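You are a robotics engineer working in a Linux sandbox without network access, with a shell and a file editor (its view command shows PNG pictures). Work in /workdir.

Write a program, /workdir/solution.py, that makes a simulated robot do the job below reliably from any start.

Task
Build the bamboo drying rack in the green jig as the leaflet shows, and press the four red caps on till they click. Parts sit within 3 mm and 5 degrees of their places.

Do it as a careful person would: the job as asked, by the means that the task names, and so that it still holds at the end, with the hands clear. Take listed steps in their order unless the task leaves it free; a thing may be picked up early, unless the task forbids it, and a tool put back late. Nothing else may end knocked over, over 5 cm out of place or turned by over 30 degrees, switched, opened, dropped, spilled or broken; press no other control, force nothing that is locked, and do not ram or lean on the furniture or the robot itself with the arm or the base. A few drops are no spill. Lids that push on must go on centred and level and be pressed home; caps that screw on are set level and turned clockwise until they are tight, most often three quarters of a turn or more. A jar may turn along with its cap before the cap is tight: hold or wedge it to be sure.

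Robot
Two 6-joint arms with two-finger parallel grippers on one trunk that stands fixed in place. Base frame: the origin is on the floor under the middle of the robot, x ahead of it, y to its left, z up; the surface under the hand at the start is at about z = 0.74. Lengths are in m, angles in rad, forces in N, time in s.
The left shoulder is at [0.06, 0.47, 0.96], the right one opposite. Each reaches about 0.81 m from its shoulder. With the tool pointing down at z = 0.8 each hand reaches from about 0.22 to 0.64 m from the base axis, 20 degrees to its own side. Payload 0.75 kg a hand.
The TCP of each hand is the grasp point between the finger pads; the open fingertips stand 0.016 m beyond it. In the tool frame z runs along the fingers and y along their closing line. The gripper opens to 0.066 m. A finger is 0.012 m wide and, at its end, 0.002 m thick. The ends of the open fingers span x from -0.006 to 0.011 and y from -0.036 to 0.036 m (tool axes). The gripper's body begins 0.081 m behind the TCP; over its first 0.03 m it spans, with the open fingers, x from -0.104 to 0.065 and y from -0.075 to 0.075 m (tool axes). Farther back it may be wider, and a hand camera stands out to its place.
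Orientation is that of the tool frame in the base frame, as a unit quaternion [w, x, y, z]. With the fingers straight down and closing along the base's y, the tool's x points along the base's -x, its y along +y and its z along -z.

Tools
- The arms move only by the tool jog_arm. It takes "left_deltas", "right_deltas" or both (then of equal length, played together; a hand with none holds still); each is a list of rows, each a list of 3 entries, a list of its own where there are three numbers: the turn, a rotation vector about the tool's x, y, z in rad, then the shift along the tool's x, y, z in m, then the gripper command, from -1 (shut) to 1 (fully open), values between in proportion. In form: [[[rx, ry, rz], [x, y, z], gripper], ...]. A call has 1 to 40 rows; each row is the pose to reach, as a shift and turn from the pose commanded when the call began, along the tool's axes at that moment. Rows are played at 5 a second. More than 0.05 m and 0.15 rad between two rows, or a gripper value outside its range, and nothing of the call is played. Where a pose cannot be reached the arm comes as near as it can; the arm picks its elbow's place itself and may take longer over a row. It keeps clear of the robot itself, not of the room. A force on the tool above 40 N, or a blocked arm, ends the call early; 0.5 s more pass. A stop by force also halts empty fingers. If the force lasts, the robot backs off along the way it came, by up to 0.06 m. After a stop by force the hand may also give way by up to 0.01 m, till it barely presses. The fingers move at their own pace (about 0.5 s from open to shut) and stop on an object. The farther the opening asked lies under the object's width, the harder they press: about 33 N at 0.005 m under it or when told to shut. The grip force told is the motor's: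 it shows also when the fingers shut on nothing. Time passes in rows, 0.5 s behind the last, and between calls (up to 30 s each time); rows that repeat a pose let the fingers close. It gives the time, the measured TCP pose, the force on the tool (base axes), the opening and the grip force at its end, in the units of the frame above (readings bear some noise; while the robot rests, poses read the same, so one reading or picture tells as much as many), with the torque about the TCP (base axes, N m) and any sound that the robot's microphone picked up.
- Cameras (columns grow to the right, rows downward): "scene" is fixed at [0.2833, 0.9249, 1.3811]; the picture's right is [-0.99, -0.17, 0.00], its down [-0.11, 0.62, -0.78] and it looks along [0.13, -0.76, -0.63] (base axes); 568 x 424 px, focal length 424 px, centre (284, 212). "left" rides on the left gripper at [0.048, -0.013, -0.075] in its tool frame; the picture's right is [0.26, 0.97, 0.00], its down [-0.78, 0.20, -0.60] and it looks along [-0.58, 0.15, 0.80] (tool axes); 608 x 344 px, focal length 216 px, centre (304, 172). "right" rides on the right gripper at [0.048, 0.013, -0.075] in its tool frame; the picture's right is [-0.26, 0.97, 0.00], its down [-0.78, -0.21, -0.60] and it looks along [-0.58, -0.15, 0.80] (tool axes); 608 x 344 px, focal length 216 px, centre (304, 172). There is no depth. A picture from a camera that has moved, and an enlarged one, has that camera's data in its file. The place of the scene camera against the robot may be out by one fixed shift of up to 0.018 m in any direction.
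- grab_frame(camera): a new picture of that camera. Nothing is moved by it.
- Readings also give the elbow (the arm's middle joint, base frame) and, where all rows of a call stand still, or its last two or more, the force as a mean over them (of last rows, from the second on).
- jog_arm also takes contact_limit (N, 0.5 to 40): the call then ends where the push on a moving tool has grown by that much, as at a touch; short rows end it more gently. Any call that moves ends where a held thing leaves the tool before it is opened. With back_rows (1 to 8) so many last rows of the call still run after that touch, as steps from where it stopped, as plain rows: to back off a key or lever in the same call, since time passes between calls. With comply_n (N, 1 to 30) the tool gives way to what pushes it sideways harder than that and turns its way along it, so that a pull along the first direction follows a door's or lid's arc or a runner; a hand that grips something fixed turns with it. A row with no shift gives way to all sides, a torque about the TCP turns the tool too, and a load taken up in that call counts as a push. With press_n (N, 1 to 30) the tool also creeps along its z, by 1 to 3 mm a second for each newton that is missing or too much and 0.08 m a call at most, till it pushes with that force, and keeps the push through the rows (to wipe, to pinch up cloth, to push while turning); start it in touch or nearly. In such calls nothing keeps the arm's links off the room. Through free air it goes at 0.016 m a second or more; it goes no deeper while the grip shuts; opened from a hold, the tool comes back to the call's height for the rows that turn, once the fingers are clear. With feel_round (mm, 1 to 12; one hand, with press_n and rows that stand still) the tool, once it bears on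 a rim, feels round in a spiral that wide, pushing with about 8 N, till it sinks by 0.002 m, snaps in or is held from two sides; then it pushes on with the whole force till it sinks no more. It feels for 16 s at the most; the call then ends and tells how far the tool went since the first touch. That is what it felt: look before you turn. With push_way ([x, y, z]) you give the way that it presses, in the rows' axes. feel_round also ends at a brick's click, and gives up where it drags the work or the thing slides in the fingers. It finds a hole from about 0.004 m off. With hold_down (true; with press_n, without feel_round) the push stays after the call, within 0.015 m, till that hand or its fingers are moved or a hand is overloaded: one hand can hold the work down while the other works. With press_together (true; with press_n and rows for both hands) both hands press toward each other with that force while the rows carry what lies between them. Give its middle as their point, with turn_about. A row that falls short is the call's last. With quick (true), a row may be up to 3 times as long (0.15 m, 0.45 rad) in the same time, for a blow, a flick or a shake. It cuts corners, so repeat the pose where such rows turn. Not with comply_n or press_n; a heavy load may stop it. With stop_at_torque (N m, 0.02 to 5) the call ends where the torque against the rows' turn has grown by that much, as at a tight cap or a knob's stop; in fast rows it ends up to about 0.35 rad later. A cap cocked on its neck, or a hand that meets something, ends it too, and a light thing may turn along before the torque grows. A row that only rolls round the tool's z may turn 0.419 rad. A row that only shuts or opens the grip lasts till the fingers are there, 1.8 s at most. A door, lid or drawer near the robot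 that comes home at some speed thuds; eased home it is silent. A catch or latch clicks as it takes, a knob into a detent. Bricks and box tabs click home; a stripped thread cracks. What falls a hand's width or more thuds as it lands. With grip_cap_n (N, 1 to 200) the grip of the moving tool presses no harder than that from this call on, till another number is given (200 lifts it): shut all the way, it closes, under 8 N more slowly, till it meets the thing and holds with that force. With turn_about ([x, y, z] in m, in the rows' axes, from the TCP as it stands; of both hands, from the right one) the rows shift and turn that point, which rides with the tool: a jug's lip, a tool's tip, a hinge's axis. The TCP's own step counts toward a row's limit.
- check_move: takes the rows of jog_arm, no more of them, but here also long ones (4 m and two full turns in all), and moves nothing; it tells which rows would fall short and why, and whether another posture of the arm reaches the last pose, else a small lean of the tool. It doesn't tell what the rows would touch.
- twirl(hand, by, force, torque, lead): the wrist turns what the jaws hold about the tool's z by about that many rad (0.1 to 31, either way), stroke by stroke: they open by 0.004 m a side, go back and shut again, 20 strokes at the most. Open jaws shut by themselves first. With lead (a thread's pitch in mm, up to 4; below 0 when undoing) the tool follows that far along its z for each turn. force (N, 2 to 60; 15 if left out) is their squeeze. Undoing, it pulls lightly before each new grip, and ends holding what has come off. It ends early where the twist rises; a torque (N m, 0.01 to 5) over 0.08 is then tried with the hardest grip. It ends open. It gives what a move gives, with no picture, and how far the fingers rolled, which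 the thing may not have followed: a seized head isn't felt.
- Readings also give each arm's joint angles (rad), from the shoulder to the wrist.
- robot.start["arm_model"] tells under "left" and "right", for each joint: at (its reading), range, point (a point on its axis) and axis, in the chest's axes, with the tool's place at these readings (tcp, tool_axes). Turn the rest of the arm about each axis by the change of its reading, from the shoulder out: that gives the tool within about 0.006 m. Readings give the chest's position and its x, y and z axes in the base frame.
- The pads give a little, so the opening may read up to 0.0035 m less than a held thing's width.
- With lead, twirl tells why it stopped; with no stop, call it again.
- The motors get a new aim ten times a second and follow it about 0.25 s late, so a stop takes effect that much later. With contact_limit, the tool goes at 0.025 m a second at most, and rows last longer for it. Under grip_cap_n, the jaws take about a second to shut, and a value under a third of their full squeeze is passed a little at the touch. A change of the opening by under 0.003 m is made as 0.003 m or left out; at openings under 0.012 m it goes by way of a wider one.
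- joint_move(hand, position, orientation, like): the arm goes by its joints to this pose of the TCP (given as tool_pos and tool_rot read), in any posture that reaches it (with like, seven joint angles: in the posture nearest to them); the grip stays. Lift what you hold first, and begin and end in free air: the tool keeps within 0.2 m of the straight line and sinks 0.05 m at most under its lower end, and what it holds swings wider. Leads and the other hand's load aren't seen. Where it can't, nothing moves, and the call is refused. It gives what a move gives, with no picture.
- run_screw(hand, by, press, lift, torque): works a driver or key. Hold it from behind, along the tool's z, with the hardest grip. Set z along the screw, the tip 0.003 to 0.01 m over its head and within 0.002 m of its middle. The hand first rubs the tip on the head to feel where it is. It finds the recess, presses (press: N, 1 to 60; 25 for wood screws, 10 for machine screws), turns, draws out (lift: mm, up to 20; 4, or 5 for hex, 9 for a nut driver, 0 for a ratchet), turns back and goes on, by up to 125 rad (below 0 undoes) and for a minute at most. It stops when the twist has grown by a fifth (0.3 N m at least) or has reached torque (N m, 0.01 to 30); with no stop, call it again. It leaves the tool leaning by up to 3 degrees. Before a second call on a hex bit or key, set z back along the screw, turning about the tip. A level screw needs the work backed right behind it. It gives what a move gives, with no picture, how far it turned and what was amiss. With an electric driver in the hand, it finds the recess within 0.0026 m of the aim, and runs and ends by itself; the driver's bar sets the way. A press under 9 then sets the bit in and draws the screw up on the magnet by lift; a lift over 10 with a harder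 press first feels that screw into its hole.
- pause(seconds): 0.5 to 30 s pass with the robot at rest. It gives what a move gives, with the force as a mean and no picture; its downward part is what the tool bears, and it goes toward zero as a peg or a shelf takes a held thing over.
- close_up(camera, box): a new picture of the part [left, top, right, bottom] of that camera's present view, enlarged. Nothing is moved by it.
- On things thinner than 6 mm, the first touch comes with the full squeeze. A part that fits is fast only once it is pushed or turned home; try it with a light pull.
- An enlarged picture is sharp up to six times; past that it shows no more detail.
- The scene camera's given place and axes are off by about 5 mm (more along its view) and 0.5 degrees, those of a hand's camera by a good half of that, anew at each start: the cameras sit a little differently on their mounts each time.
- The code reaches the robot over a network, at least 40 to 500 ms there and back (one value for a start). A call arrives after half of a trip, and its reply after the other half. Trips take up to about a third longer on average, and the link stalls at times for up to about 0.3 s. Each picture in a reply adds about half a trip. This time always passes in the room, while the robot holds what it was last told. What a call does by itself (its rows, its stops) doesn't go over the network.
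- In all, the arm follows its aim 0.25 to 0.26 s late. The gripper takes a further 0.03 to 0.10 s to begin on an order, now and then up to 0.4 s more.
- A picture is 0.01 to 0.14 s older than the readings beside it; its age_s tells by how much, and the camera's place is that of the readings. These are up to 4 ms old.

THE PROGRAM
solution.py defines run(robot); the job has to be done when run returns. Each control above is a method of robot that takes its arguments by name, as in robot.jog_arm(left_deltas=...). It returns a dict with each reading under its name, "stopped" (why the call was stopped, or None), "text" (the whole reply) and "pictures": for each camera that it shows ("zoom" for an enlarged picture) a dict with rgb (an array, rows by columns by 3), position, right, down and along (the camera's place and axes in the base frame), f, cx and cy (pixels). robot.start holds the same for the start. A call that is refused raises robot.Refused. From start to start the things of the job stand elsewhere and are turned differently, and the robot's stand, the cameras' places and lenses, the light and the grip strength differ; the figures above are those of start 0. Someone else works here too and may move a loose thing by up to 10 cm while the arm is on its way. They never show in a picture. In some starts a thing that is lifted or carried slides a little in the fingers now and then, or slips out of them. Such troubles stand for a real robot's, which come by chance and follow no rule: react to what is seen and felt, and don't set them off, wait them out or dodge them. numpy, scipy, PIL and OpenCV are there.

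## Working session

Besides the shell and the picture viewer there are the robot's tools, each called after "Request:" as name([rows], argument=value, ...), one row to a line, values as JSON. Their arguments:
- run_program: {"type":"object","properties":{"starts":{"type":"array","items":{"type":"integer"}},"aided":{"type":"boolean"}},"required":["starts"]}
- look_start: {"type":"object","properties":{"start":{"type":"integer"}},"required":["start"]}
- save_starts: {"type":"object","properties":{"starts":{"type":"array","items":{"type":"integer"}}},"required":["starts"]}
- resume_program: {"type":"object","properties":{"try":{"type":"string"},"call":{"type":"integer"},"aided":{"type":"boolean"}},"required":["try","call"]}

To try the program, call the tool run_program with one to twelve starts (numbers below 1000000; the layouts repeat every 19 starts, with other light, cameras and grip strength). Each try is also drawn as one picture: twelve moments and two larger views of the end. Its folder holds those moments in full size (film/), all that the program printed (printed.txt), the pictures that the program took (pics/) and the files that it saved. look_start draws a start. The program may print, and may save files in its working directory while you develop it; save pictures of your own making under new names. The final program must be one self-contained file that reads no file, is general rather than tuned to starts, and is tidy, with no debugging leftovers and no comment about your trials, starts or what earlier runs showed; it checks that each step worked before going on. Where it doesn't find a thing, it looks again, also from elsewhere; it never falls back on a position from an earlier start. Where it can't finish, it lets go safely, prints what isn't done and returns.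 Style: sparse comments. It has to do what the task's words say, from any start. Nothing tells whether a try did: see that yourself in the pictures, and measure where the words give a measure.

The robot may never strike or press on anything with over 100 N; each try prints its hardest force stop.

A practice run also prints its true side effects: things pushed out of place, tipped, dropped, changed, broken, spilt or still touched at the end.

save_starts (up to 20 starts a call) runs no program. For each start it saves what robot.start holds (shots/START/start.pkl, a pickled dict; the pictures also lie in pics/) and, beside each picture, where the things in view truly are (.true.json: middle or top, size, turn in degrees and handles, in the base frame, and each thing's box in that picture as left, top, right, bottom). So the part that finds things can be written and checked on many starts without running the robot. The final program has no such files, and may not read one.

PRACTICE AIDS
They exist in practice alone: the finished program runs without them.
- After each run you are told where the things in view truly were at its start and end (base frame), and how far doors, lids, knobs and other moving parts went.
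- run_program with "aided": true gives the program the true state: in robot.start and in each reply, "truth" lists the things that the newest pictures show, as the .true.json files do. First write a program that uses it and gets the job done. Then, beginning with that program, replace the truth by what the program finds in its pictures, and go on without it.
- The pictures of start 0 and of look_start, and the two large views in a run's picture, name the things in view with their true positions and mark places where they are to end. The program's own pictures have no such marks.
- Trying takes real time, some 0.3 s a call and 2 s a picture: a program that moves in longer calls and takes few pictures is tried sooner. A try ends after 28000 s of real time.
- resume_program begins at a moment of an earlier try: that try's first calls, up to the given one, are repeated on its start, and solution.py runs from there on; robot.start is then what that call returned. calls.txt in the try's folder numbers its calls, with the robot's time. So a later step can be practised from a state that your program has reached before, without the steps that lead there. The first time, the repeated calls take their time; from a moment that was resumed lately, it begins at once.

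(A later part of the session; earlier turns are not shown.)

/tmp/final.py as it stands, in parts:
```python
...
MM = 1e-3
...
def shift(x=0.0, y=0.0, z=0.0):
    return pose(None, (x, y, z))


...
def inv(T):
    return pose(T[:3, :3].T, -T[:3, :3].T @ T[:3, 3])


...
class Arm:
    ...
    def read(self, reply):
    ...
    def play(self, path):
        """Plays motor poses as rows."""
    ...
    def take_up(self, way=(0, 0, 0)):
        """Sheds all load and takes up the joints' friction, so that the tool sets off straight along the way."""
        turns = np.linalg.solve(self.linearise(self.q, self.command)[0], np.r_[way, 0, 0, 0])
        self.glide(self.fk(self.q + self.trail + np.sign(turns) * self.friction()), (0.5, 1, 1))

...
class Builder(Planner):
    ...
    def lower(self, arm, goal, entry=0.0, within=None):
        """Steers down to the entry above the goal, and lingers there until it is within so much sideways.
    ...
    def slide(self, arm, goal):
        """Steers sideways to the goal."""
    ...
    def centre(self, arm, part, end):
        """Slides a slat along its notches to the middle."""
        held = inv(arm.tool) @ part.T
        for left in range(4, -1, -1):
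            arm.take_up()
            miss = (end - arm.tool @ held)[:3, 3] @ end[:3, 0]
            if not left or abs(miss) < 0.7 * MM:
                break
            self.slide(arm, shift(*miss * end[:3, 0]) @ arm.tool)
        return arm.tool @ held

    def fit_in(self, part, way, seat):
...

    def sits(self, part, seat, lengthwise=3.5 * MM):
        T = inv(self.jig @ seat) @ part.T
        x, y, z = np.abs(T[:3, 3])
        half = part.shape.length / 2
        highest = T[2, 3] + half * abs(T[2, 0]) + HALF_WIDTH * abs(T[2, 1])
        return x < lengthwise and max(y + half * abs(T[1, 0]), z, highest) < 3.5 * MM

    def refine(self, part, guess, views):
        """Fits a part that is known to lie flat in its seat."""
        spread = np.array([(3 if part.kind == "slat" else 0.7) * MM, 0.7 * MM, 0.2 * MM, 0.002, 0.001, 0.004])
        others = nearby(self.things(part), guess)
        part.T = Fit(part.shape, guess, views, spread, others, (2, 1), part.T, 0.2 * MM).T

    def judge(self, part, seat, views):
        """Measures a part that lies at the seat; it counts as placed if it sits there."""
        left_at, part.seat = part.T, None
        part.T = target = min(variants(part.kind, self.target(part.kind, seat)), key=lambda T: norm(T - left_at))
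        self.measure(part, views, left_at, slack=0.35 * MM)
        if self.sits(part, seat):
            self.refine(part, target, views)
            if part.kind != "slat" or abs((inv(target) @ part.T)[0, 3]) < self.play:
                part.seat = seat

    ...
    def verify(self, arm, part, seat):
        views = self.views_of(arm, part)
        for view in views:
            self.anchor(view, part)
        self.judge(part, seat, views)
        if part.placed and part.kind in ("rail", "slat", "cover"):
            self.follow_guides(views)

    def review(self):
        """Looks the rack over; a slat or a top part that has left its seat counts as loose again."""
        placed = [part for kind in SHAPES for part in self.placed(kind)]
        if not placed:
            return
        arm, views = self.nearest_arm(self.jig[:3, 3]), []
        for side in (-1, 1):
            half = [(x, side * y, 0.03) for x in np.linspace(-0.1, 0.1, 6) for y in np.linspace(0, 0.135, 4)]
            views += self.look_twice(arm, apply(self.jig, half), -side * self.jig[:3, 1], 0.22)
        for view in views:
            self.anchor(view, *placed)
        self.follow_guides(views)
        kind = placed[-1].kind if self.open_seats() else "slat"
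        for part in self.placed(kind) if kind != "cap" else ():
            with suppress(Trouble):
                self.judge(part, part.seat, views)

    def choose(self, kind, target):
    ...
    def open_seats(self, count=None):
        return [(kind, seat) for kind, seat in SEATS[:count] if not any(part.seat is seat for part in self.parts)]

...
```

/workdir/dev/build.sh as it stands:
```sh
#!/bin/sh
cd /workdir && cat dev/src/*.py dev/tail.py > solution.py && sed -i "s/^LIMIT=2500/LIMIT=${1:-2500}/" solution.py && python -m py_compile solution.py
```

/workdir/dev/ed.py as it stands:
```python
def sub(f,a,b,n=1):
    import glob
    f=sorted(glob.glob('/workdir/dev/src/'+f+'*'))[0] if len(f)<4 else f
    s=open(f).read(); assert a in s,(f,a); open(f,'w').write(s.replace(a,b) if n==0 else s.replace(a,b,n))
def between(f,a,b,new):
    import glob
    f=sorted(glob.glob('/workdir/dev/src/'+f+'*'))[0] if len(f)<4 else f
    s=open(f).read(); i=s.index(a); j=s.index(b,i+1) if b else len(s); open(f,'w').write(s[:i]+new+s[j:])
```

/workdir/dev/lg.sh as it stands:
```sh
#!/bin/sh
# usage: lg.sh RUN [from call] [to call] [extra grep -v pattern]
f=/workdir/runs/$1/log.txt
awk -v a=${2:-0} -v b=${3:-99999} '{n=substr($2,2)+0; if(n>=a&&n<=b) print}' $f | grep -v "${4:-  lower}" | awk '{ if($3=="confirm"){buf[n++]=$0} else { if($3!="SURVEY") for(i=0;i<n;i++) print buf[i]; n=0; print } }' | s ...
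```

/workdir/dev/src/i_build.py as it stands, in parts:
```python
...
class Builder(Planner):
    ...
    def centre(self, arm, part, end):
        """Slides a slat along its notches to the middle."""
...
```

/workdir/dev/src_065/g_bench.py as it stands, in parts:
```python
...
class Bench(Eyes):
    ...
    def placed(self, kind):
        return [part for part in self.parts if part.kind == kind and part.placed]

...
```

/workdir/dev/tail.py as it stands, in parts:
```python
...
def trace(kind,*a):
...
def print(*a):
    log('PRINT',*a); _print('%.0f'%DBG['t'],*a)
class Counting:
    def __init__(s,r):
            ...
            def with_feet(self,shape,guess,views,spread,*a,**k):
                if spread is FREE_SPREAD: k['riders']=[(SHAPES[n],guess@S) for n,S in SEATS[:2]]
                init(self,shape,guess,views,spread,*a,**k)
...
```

```bash
cd /workdir && grep -n "^SEATS" -A6 dev/src/*.py; grep -n "could not make out" -B28 dev/src/*.py | cut -d- -f3- | tail -60
```

```text
dev/src/c_shapes.py:154:SEATS = ([("foot", shift(y=y)) for y in (-HOLE_X, HOLE_X)]
dev/src/c_shapes.py-155-         + [("rail", pose(rz(np.pi / 2), (x, 0, 0.018))) for x in (DOWEL_X, -DOWEL_X)]
dev/src/c_shapes.py-156-         + [("slat", shift(0, k * NOTCH_PITCH, 0.026)) for k in (2, 1, 0, -1, -2)]
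dev/src/c_shapes.py-157-         + [("cover", pose(rz(np.pi / 2), (x, 0, 0.034))) for x in (DOWEL_X, -DOWEL_X)]
dev/src/c_shapes.py-158-         + [("cap", shift(x, y, 0.042)) for y in (HOLE_X, -HOLE_X) for x in (DOWEL_X, -DOWEL_X)])
dev/src/c_shapes.py-159-
dev/src/c_shapes.py-160-# A finger in the tool frame, y counted from its pad: the middle of its tip, the hulls of its blade and knuckle,
        if not options:
            raise Trouble("the jig is out of sight")
        chosen = [min(options, key=lambda o: abs(o[2] - 0.3) + norm(rotvec(o[0][:3, :3] @ DOWN)) / 5)]
        while len(chosen) < count:
            chosen.append(max(options, key=lambda o: min(norm(o[1] - c[1]) for c in chosen) / (0.15 + o[2])))
        tour = [chosen.pop(0)]
        while chosen:
            tour.append(chosen.pop(int(np.argmin([norm(c[1] - tour[-1][1]) for c in chosen]))))
        return [T for T, _, _ in tour]

    def calibrate(self):
        corners = np.array([(x, y, 0) for x in (-0.115, 0.115) for y in (-0.155, 0.155)])
        views = []
        for arm in sorted(self.arms.values(), key=lambda a: norm(a.shoulder - self.jig[:3, 3])):
            self.take_over(arm)
            seen = 0
            for T in self.calibration_poses(arm, 12):
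                self.travel(arm, T, self.table + 0.12)
                view = self.frame(arm, apply(self.jig, corners), 14 if seen > 1 else 45)
                views.append(view)
                sighting = self.sight_jig(view, self.jig, (12, 6, 3, 1.5)) if seen else None
                sighting = sighting or self.sight_jig(view, self.spot_jig(view)[1], (25, 15, 8, 4, 2, 1.5))
                if sighting:
                    self.sightings.append(sighting)
                    seen += 1
                    if seen in (1, 2, 4, 7):
                        self.adjust()
            if seen < 4:
dev/src/f_calib.py:178:                raise Trouble(f"the {arm.hand} camera could not make out the jig")
```

```bash
cd /workdir && sed -i 's/for n,S in SEATS\[:2\]\]/for n,S in SEATS[:6]]/' dev/tail.py && sh dev/build.sh 480 && grep -n "def sight_jig" -A16 dev/src/f_calib.py; grep -n "jig" runs/068_start5018/log.txt | head; head -30 runs/068_start5018/log.txt | cut -c1-200
```

```text
96:    def sight_jig(self, view, guess, reaches):
97-        """Measures the jig's pose in the view, and the camera's colour cast on its plate and the table around it."""
98-        colour = view.sample(apply(guess, ON_PLATE)).clip(1)
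99-        if len(colour) < 30:
100-            return None
101-        view.tint = PLATE_COLOUR / np.median(colour / colour[:, 1:2], axis=0)
102-        fit = Fit(JIG, guess, [view], FREE_SPREAD, reaches=reaches)
103-        if fit.share < 0.6 or fit.support < 100:
104-            return None
105-        colour = view.sample(apply(fit.T, AROUND_PLATE)) * view.tint + 8
106-        if len(colour) > 100:
107-            view.tint[0] *= np.clip(TABLE_REDNESS / np.median(colour[:, 0] / colour[:, 1]), 0.95, 1.05)
108-        floor = np.diag(np.r_[[0.15 * MM] * 3, [0.03 * DEG] * 3] ** 2)
109-        return view, inv(view.T) @ fit.T, np.linalg.cholesky(np.linalg.inv(fit.covariance + floor)).T
110-
111-    def adjust(self):
112-        """Solves for the jig's pose and both arms' errors from all sightings."""
2:1235.3 #27 PRINT Trouble: the left camera could not make out the jig.
3:1274.4 #51 PRINT Trouble: the left camera could not make out the jig.
4:1313.8 #75 PRINT Trouble: the left camera could not make out the jig.
5:1353.0 #99 PRINT Stopped: the left camera could not make out the jig.
1197.3 #3 spot 0.90 [410. 215. 752.] yaw 0.0 roll 0.0 pitch 0.0
1235.3 #27 PRINT Trouble: the left camera could not make out the jig.
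1274.4 #51 PRINT Trouble: the left camera could not make out the jig.
1313.8 #75 PRINT Trouble: the left camera could not make out the jig.
1353.0 #99 PRINT Stopped: the left camera could not make out the jig.
1363.0 #102 PRINT Not in place: foot, foot, rail, rail, slat, slat, slat, slat, slat, cover, cover, cap, cap, cap, cap.
```

Request:
resume_program(try="065_start5018", call=645)

```text
start 5018: the program ran to its end; ended at 2023 s after 483 calls; force stops 0; side effects: sr slat0 is still touched; sr slat2 is still touched; picture: runs/069_start5018/film.png
truly, at the start (base frame, m): dowelled foot middle [0.599, 0.233, 0.767], turned 171.0 degrees; notched rail middle [0.468, 0.417, 0.748], turned -5.0 degrees; green cover strip middle [0.435, 0.537, 0.756], turned 0.0 degrees; dowelled foot middle [0.682, -0.181, 0.767], turned 3.0 degrees; notched rail middle [0.409, 0.479, 0.748], turned -4.0 degrees; green cover strip middle [0.436, 0.579, 0.756], turned -1.0 degrees; bamboo slat middle [0.422, 0.023, 0.756], turned -4.0 degrees; bamboo slat middle [0.416, -0.039, 0.756], turned 1.0 degrees; bamboo slat middle [0.385, -0.092, 0.756], turned 2.0 degrees; bamboo slat middle [0.424, -0.154, 0.756], turned 6.0 degrees; bamboo slat middle [0.424, -0.212, 0.756], turned -4.0 degrees; dowel cap middle [0.62, 0.076, 0.749], turned -52.0 degrees; dowel cap middle [0.452, -0.287, 0.749], turned 157.0 degrees; dowel cap middle [0.559, -0.191, 0.749], turned -11.0 degrees; dowel cap middle [0.574, 0.101, 0.749], turned 41.0 degrees; red cracker pack middle [0.36, -0.325, 0.75], turned -2.0 degrees
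truly, at the end (base frame, m): dowelled foot middle [0.41, 0.093, 0.779], turned -90.0 degrees; notched rail middle [0.486, 0.215, 0.778], turned -90.0 degrees; green cover strip middle [0.435, 0.537, 0.756], turned 0.0 degrees; dowelled foot middle [0.411, 0.337, 0.779], turned 90.0 degrees; notched rail middle [0.336, 0.216, 0.778], turned -90.0 degrees; green cover strip middle [0.436, 0.579, 0.756], turned -1.0 degrees; bamboo slat middle [0.413, 0.299, 0.782], turned 0.0 degrees; bamboo slat middle [0.413, 0.258, 0.782], turned 0.0 degrees; bamboo slat middle [0.412, 0.296, 0.79], turned 0.0 degrees; bamboo slat middle [0.424, -0.154, 0.756], turned 6.0 degrees; bamboo slat middle [0.424, -0.212, 0.756], turned -4.0 degrees; dowel cap middle [0.62, 0.076, 0.749], turned -52.0 degrees; dowel cap middle [0.452, -0.287, 0.749], turned 157.0 degrees; dowel cap middle [0.559, -0.191, 0.749], turned -11.0 degrees; dowel cap middle [0.574, 0.101, 0.749], turned 41.0 degrees; yellow cracker pack middle [0.36, -0.415, 0.75], turned 2.0 degrees
1901 Trouble: the left arm stopped.
call limit
cpu 158
```

```bash
cd /workdir; R=$(ls -d runs/*_start5018 | tail -1 | sed 's#runs/##'); dev/lg.sh $R 0 700 NOTHING | grep -E "WAY|PRINT|SURVEY|picked|VERIFY" | cut -c1-190 | head -60
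```

```text
#77 SURVEY {'foot': 0, 'rail': 0, 'slat': 5, 'cover': 2, 'cap': 4}
#101 SURVEY {'foot': 1, 'rail': 0, 'slat': 5, 'cover': 2, 'cap': 4}
#105 VERIFY foot True [-0.5 0.3 0. ] yaw 0.2 roll -0.0 pitch -0.0
#129 SURVEY {'foot': 1, 'rail': 0, 'slat': 5, 'cover': 2, 'cap': 4}
#133 VERIFY foot True [-0.3 0.1 0.1] yaw 0.2 roll -0.1 pitch 0.0
#157 SURVEY {'foot': 0, 'rail': 1, 'slat': 5, 'cover': 2, 'cap': 4}
#161 VERIFY rail True [1.3 1.1 0.3] yaw 0.0 roll -0.0 pitch 0.0
#185 SURVEY {'foot': 0, 'rail': 1, 'slat': 5, 'cover': 2, 'cap': 4}
#189 VERIFY rail True [1. 1.2 0.2] yaw -0.0 roll -0.0 pitch -0.0
#193 VERIFY slat True [-0.8 1.2 0.2] yaw 0.1 roll 0.0 pitch 0.0
#197 VERIFY slat True [-0.5 0.5 0.1] yaw 0.0 roll -0.0 pitch -0.0
#213 WAY shove slat [420.4 36.6 747.3] yaw 0.1 roll -40.7 pitch 0.3 left cost 18.6 lean 31 at [-110.9 -12.2 15.9] open 0 -> [510.4 36.8 747.3] yaw 0.1 roll -40.7 pitch 0.
#252 WAY shove slat [426. 46.3 739.9] yaw 0.4 roll -0.1 pitch 0.3 left cost 7.7 lean 20 at [-113.2 -0.7 21. ] open 0 -> [556. 47.1 739.9] yaw 0.4 roll -0.1 pitch 0.3
#293 WAY direct slat [553.8 48.2 740.1] yaw 0.8 roll -0.2 pitch 0.2 left cost 2.8 lean 20 at [-22.3 0. 18.8] open 0.044 -> [405. 217.8 778.8] yaw 0.2 roll 0.0 pitch 0.0
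#304 picked slat gap 22.9
#352 VERIFY slat False [-1.3 -3.6 4.3] yaw -0.1 roll -17.5 pitch 0.3
#356 WAY relay slat [406.5 210.4 782.7] yaw 0.1 roll -20.0 pitch 0.1 left cost 0.0 lean 0 at [3. 0. 17.] open 0.044 -> [405.6 279.7 786.8] yaw 0.0 roll 0.0 pitch 0.0
#370 picked slat gap 22.9
#392 WAY direct slat [407.4 279.6 787. ] yaw -0.9 roll 0.0 pitch 0.3 left cost 0.0 lean 0 at [3. 0. 17.] open 0.044 -> [405. 217.8 778.8] yaw 0.2 roll 0.0 pitch 0.0
#407 picked slat gap 22.9
#409 PRINT Trouble: the left arm stopped.
#418 VERIFY slat False [1.6 -1. 0.2] yaw -0.1 roll 0.0 pitch -0.0
#418 VERIFY slat False [1.6 -1. 0.3] yaw -0.0 roll -0.0 pitch 0.0
#442 SURVEY {'foot': 0, 'rail': 0, 'slat': 4, 'cover': 2, 'cap': 4}
#446 WAY direct slat [406.6 285.6 786.7] yaw -0.8 roll 0.0 pitch 0.2 left cost 0.0 lean 0 at [3. 0. 17.] open 0.044 -> [405.6 300.2 778.8] yaw 0.0 roll 0.0 pitch 0.0
#461 picked slat gap 22.9
```

```bash
cd /workdir && dev/lg.sh 069_start5018 293 356 NOTHING | grep -v "hollow\|confirm cap\|confirm cover\|try \|adjust" | cut -c1-150 | head -70; grep -n "^def overlap" -A10 dev/src/*.py
```

```text
#293 confirm slat fit 282 [553.8 48.2 740.1] yaw 0.8 roll -0.2 pitch 0.2 share 0.89 shown 1.00 colour 0.98
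#293 WAY direct slat [553.8 48.2 740.1] yaw 0.8 roll -0.2 pitch 0.2 left cost 2.8 lean 20 at [-22.3 0. 18.8] open 0.044 -> [405. 217.8 778.8] yaw 0.2 
#295 pregrasp fit 288 [-0.5 -0.7 0.3] mm [0.1 0.2 -0.1] deg share 1.00 shown 0.00 colour 0.95
#295 lower [0.2 -4.1 -37. ] [-0.68, 0.41, 0.29] lag 2.9 free 2.7 F [0.7 -0.6 1.9]
#296 lower [1.1 -5. -27. ] [-0.84, -0.13, -0.31] lag -1.1 free 2.7 F [-7.8 8.6 1.8]
#297 lower [0.4 -0.1 -20.3] [-0.12, -0.34, 0.12] lag -0.7 free 2.7 F [-8.5 8.8 2.3]
#298 lower [-1.1 0.3 -16.5] [0.0, 0.03, 0.17] lag 2.2 free 2.7 F [-1.5 1.4 2. ]
#299 lower [-0.9 0.1 -11.6] [0.15, 0.1, 0.26] lag 2.9 free 2.7 F [1.4 -1.9 2.5]
#300 lower [-0. -0.5 -6.3] [-0.08, -0.1, 0.16] lag 1.4 free 2.7 F [-4.4 4.5 2.3]
#301 lower [0.1 -0.8 -3. ] [-0.17, -0.13, 0.18] lag 0.2 free 2.7 F [-5.5 5.7 3. ]
#302 lower [-0.5 -1.7 -0.4] [-0.18, -0.05, -0.47] lag -0.9 free 3.0 F [-7.8 8.9 2.4]
#303 pregrasp fit 289 [-0.3 0.1 0.2] mm [0.2 0.1 -0.1] deg share 0.97 shown 0.02 colour 0.93
#304 picked slat gap 22.9
#308 in_hand fit 290 [-0.1 0.1 -1.4] mm [0.1 1.9 -0.1] deg share 0.92 n 83
#310 in_hand fit 292 [0.1 0. -1.6] mm [0.1 1.7 -0.1] deg share 0.90 n 88
#310 LOOSE 1 fit 293 [-0.2 -0. -1.5] mm [-0.1 2.1 0. ] deg share 0.96 n 95
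#310 anchor [1.6 -0.1 -0.2] mm [-0. -0.1 -0. ] deg
#310 lower [-1.5 -4.6 -31.4] [-0.37, 0.28, -0.19] lag 5.1 free 3.7 F [1. -0.4 2.4]
#311 lower [-0.6 -2. -24.2] [-0.08, 0.09, -0.04] lag 4.0 free 3.7 F [0.1 0. 2.1]
#312 lower [0.4 -1.2 -18. ] [-0.17, -0.24, -0.1] lag 3.0 free 3.7 F [-1.1 1.8 2.5]
#313 lower [0.1 -1.1 -14.8] [-0.28, -0.19, -0.07] lag 3.0 free 3.7 F [-1.2 1.7 2.5]
#314 lower [0.5 -0.5 -14.1] [-0.29, -0.15, 0.06] lag 4.3 free 3.7 F [-0.6 1.2 2.1]
#315 lower [-0.6 2.1 -13.3] [0.28, 0.77, -0.17] lag 5.4 free 3.7 F [1. -0.6 1.6]
#316 lower [0.8 2.2 -10.9] [0.32, 0.08, 0.27] lag 4.7 free 3.7 F [0.3 -0.6 1.1]
#317 lower [1.5 1.8 -10.4] [0.21, -0.17, 0.42] lag 4.2 free 3.7 F [-1.7 2.2 0.5]
#318 lower [1.1 -0.1 -9.9] [0.03, -0.33, 0.09] lag 3.7 free 3.7 F [-2.6 2.2 1.9]
#319 lower [-1. -1.1 -10.5] [-0.1, 0.36, -0.49] lag 4.2 free 3.7 F [0.3 2.8 1.9]
#320 lower [-1. -1.2 -10.1] [-0.24, 0.33, -0.29] lag 3.7 free 3.7 F [-0.9 1.3 1.7]
#321 lower [0.2 -0.2 -9.5] [-0.02, -0.02, 0.09] lag 3.3 free 3.7 F [-0.5 1.2 1.3]
#323 PECK slat stirred left -2.3
#324 PECK slat stirred left -5.9
#325 in_hand fit 295 [-0.1 0. 0.2] mm [-0. -0.2 0. ] deg share 0.99 n 100
#325 PECK slat high end left -4.9
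#326 lower [4.1 -0. -2.3] [-0.37, -0.86, 0.06] lag 3.8 free 3.7 F [-2. 2.3 0. ]
#327 lower [3.4 -0.1 -0.3] [-0.44, -0.65, 0.06] lag 3.2 free 3.7 F [-3.2 2.8 2.9]
#327 PECK slat in left 0.3
#328 lower [2.1 0. 0. ] [0.0, 0.0, 0.0] lag -1.9 free 2.0 F [-2.4 1.8 -2. ]
#329 lower [-1.2 2.1 -1.5] [0.0, 0.0, 0.0] lag 1.4 free 1.0 F [-3.9 5.3 2.1]
#330 lower [-3.8 -0. -0. ] [0.0, 0.0, 0.0] lag -1.9 free 2.0 F [-1. 1. 0.6]
#331 lower [-3.9 0.1 -0.2] [0.0, 0.0, 0.0] lag -5.9 free 1.0 F [1.3 -1.1 -5.2]
#332 lower [-4. 0.2 -0.7] [0.0, 0.0, 0.0] lag -5.4 free 1.0 F [5.2 -3.5 -4.8]
#333 lower [-4. -0. -1.7] [0.0, 0.0, 0.0] lag -4.4 free 1.0 F [5.7 -4.2 -4.7]
#334 lower [-2.5 -0.1 -1.9] [0.0, 0.0, 0.0] lag -4.2 free 1.0 F [5.4 -4.1 -4.1]
#335 lower [-0.5 -0.2 -1.9] [0.0, 0.0, 0.0] lag -4.2 free 1.0 F [4.1 -4.5 -4.1]
#336 lower [-0.1 -0.2 -2.4] [0.0, 0.0, 0.0] lag -3.7 free 1.0 F [5.1 -3.7 -5.2]
#337 lower [-1.5 -0. -0. ] [0.0, 0.0, 0.0] lag -2.5 free 2.0 F [-2.6 3. -1.3]
#338 lower [-1.7 0.3 -0.2] [0.0, 0.0, 0.0] lag -5.8 free 1.0 F [0.2 0.8 -4.2]
#339 lower [-1.8 0.4 -0.4] [0.0, 0.0, 0.0] lag -5.7 free 1.0 F [1.9 -2.3 -4.8]
#340 lower [-1.7 0.2 -0.6] [0.0, 0.0, 0.0] lag -5.5 free 1.0 F [3. -2.3 -4. ]
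#341 lower [-1.8 0.2 -1.4] [0.0, 0.0, 0.0] lag -4.7 free 1.0 F [4.4 -4.4 -3.5]
#342 lower [-1.3 0.7 -1.6] [0.0, 0.0, 0.0] lag -4.5 free 1.0 F [5.3 -4.8 -4.6]
#343 lower [-0.6 -0.2 -1.8] [0.0, 0.0, 0.0] lag -4.3 free 1.0 F [4.1 -4.4 -3.6]
#344 lower [1.4 0.9 -1.8] [0.0, 0.0, 0.0] lag -4.3 free 1.0 F [4. -4.6 -3.5]
#345 lower [-0.3 -0. -0. ] [0.0, 0.0, 0.0] lag -1.7 free 2.0 F [-1.9 2. 0.1]
#345 seated slat [0.3 -6.6 10.9] yaw -0.1 roll -0.7 pitch 0.9 lag -1.7
#352 confirm slat fit 302 [404.3 213.1 783.1] yaw -0.1 roll -17.5 pitch 0.3 share 0.94 shown 1.00 colour 0.97
#352 VERIFY slat False [-1.3 -3.6 4.3] yaw -0.1 roll -17.5 pitch 0.3
#356 confirm slat fit 307 [406.5 210.4 782.7] yaw 0.1 roll -20.0 pitch 0.1 share 0.90 shown 1.00 colour 0.92
#356 WAY relay slat [406.5 210.4 782.7] yaw 0.1 roll -20.0 pitch 0.1 left cost 0.0 lean 0 at [3. 0. 17.] open 0.044 -> [405.6 279.7 786.8] yaw 0.0 rol
dev/src/e_world.py:208:def overlap(A, B, kind):
dev/src/e_world.py-209-    x, y, _ = np.abs(apply(inv(A), B[:3, 3]))
dev/src/e_world.py-210-    return x < SHAPES[kind].length / 2 + 0.005 and y < 0.014
dev/src/e_world.py-211-
dev/src/e_world.py-212-
dev/src/e_world.py-213-def roll_of(T):
dev/src/e_world.py-214-    return np.arctan2(T[2, 1], T[2, 2])
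dev/src/e_world.py-215-
dev/src/e_world.py-216-
dev/src/e_world.py-217-def rolled(T, shape, angle):
dev/src/e_world.py-218-    """The pose turned about the shape's own long axis."""
```

```bash
cd /workdir && cat runs/05[5-9]_*/log.txt runs/06[0-9]_*/log.txt 2>/dev/null | grep "seated slat" | sed 's/.*\[//; s/\].*//' | python -c "
import sys,numpy as np
A=np.array([[float(x) for x in l.split()] for l in sys.stdin])
print(len(A)); print(np.percentile(np.abs(A),[50,90,97,99,100],axis=0)); print(A[(abs(A[:,1])>3)|(A[:,2]>3)])"; grep -n "def lag" -A4 dev/src/b_arm.py
```

```text
123
[[ 0.3    0.8    1.3  ]
 [ 0.6    2.16   4.06 ]
 [ 0.734  2.84   9.48 ]
 [ 1.346  5.356 14.332]
 [ 1.6    6.6   17.3  ]]
[[ 0.4 -3.5  1.7]
 [ 0.7 -1.3  4.8]
 [ 0.5 -1.1  3.6]
 [-0.4 -0.6  8.2]
 [ 0.4 -0.4  8.8]
 [ 0.6 -0.3  3.6]
 [ 0.2  0.1  3.9]
 [ 0.6  1.   5.5]
 [-0.6 -5.2 17.3]
 [ 0.8 -0.1 10.8]
 [ 0.4 -0.4  3.7]
 [ 0.5 -0.2  5.8]
 [ 0.4  1.1  4.4]
 [ 0.7  1.7  4.8]
 [ 0.4 -0.   3.1]
 [ 1.5 -2.   3.2]
 [ 0.4 -0.8  3.3]
 [ 0.2  0.1  3.2]
 [-0.4  1.6  4.1]
 [ 0.6  0.6  4.5]
 [ 1.6 -5.4 15.3]
 [ 0.3 -6.6 10.9]]
128:    def lag(self):
129-        """How far the tool stands above its command."""
130-        return self.fk(self.q)[2, 3] - self.command[2, 3]
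131-
132-    def read(self, reply):
```

```bash
cd /workdir && python - <<'E'
exec(open('dev/ed.py').read())
sub('i_','''        held = inv(arm.tool) @ part.T
        for left in range(4, -1, -1):
            arm.take_up()
            miss = (end - arm.tool @ held)[:3, 3] @ end[:3, 0]
            trace("lower", arm, miss * end[:3, 0], np.zeros(3), 2)
            if not left or abs(miss) < 0.7 * MM:
                break
            self.slide(arm, shift(*miss * end[:3, 0]) @ arm.tool)
''','''        held, along = inv(arm.tool) @ part.T, end[:3, 0]
        goal = shift(*(end - part.T)[:3, 3] @ along * along) @ arm.tool
        for left in range(4, -1, -1):
            if (arm.tool - goal)[2, 3] > 2.5 * MM:
                arm.take_up((0, 0, -1))
                self.lower(arm, goal, MM)
            arm.take_up()
            miss = (end - arm.tool @ held)[:3, 3] @ along
            trace("lower", arm, miss * along, np.zeros(3), 2)
            if not left or abs(miss) < 0.7 * MM:
                break
            self.slide(arm, shift(*miss * along) @ arm.tool)
''')
sub('i_','''    def judge(self, part, seat, views):
        """Measures a part that lies at the seat; it counts as placed if it sits there."""''','''    def judge(self, part, seat, views, play):
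        """Measures a part that lies at the seat; it counts as placed if it sits there, a slat within that play."""''')
sub('i_','''        if self.sits(part, seat):
            self.refine(part, target, views)
            if part.kind != "slat" or abs((inv(target) @ part.T)[0, 3]) < self.play:''','''        if self.sits(part, seat, max(play, 3.5 * MM)):
            self.refine(part, target, views)
            if part.kind != "slat" or abs((inv(target) @ part.T)[0, 3]) < play:''')
sub('i_','''        self.judge(part, seat, views)
''','''        self.judge(part, seat, views, self.play)
''')
sub('i_','''        for part in self.placed(kind) if kind != "cap" else ():
            with suppress(Trouble):
                self.judge(part, part.seat, views)
''','''        centre_later = kind == "slat" and any(other == "slat" for other, _ in self.open_seats())
        for part in self.placed(kind) if kind != "cap" else ():
            with suppress(Trouble):
                self.judge(part, part.seat, views, 8 * MM if centre_later else self.play)
''')
sub('i_','def sits(self, part, seat, lengthwise=3.5 * MM):','def sits(self, part, seat, lengthwise):')
E
grep -n "self.sits(" dev/src/*.py; grep -n "def measure" -A22 dev/src/g_bench.py; sed -i 's/for n,S in SEATS\[:6\]\]/for n,S in SEATS[:2]]/' dev/tail.py; sh dev/build.sh; python dev/final.py /tmp/final.py; awk 'length>120' /tmp/final.py
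```

```text
dev/src/i_build.py:423:        if self.sits(part, seat, max(play, 3.5 * MM)):
dev/src/i_build.py:488:        if way and kind == "slat" and self.sits(part, seat, 0.012):
161:    def measure(self, part, views, *guesses, slack=MM):
162-        for guess in (part.T, *guesses):
163-            T = confirm(part.kind, guess, views, self.things(part), slack, (1.5 if part.kind == "cap" else 4) * MM)
164-            if T is not None:
165-                part.T = T
166-                return
167-        self.missed.append((part.kind, part.T))
168-        raise Trouble(f"a {part.kind} is not where it was expected")
169-
170-    def anchor(self, view, *without, held=()):
171-        """The small shift by which the jig and the rack lie off in this view; the view is corrected by it."""
172-        riders = [(part.shape, part.T) for part in self.parts if part.placed and part not in without]
173-        hiding = [(part.shape, part.T) for part in self.parts if not part.placed or part in without] + list(held)
174-        spread = np.r_[[1.5 * MM] * 3, [0.15 * DEG] * 3]
175-        fit = Fit(JIG, self.jig, [view], spread, nearby(hiding, self.jig), (4, 2, 1), riders=riders)
176-        off = fit.T @ inv(self.jig)
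177-        view.T = inv(off) @ view.T
178-        return off
once: ['run'] [] []
2407 lines
        """The steps by which the part has to slide that way till a hand can grip it; None if something is in the way."""
```

```bash
cd /workdir && python - <<'E'
exec(open('dev/ed.py').read())
sub('h_','"""The steps by which the part has to slide that way till a hand can grip it; None if something is in the way."""','"""The steps by which the part has to slide that way till a hand can grip it; None if the way is blocked."""')
E
sh dev/build.sh; cp -r dev/src dev/src_070
```

```text
(no output)
```

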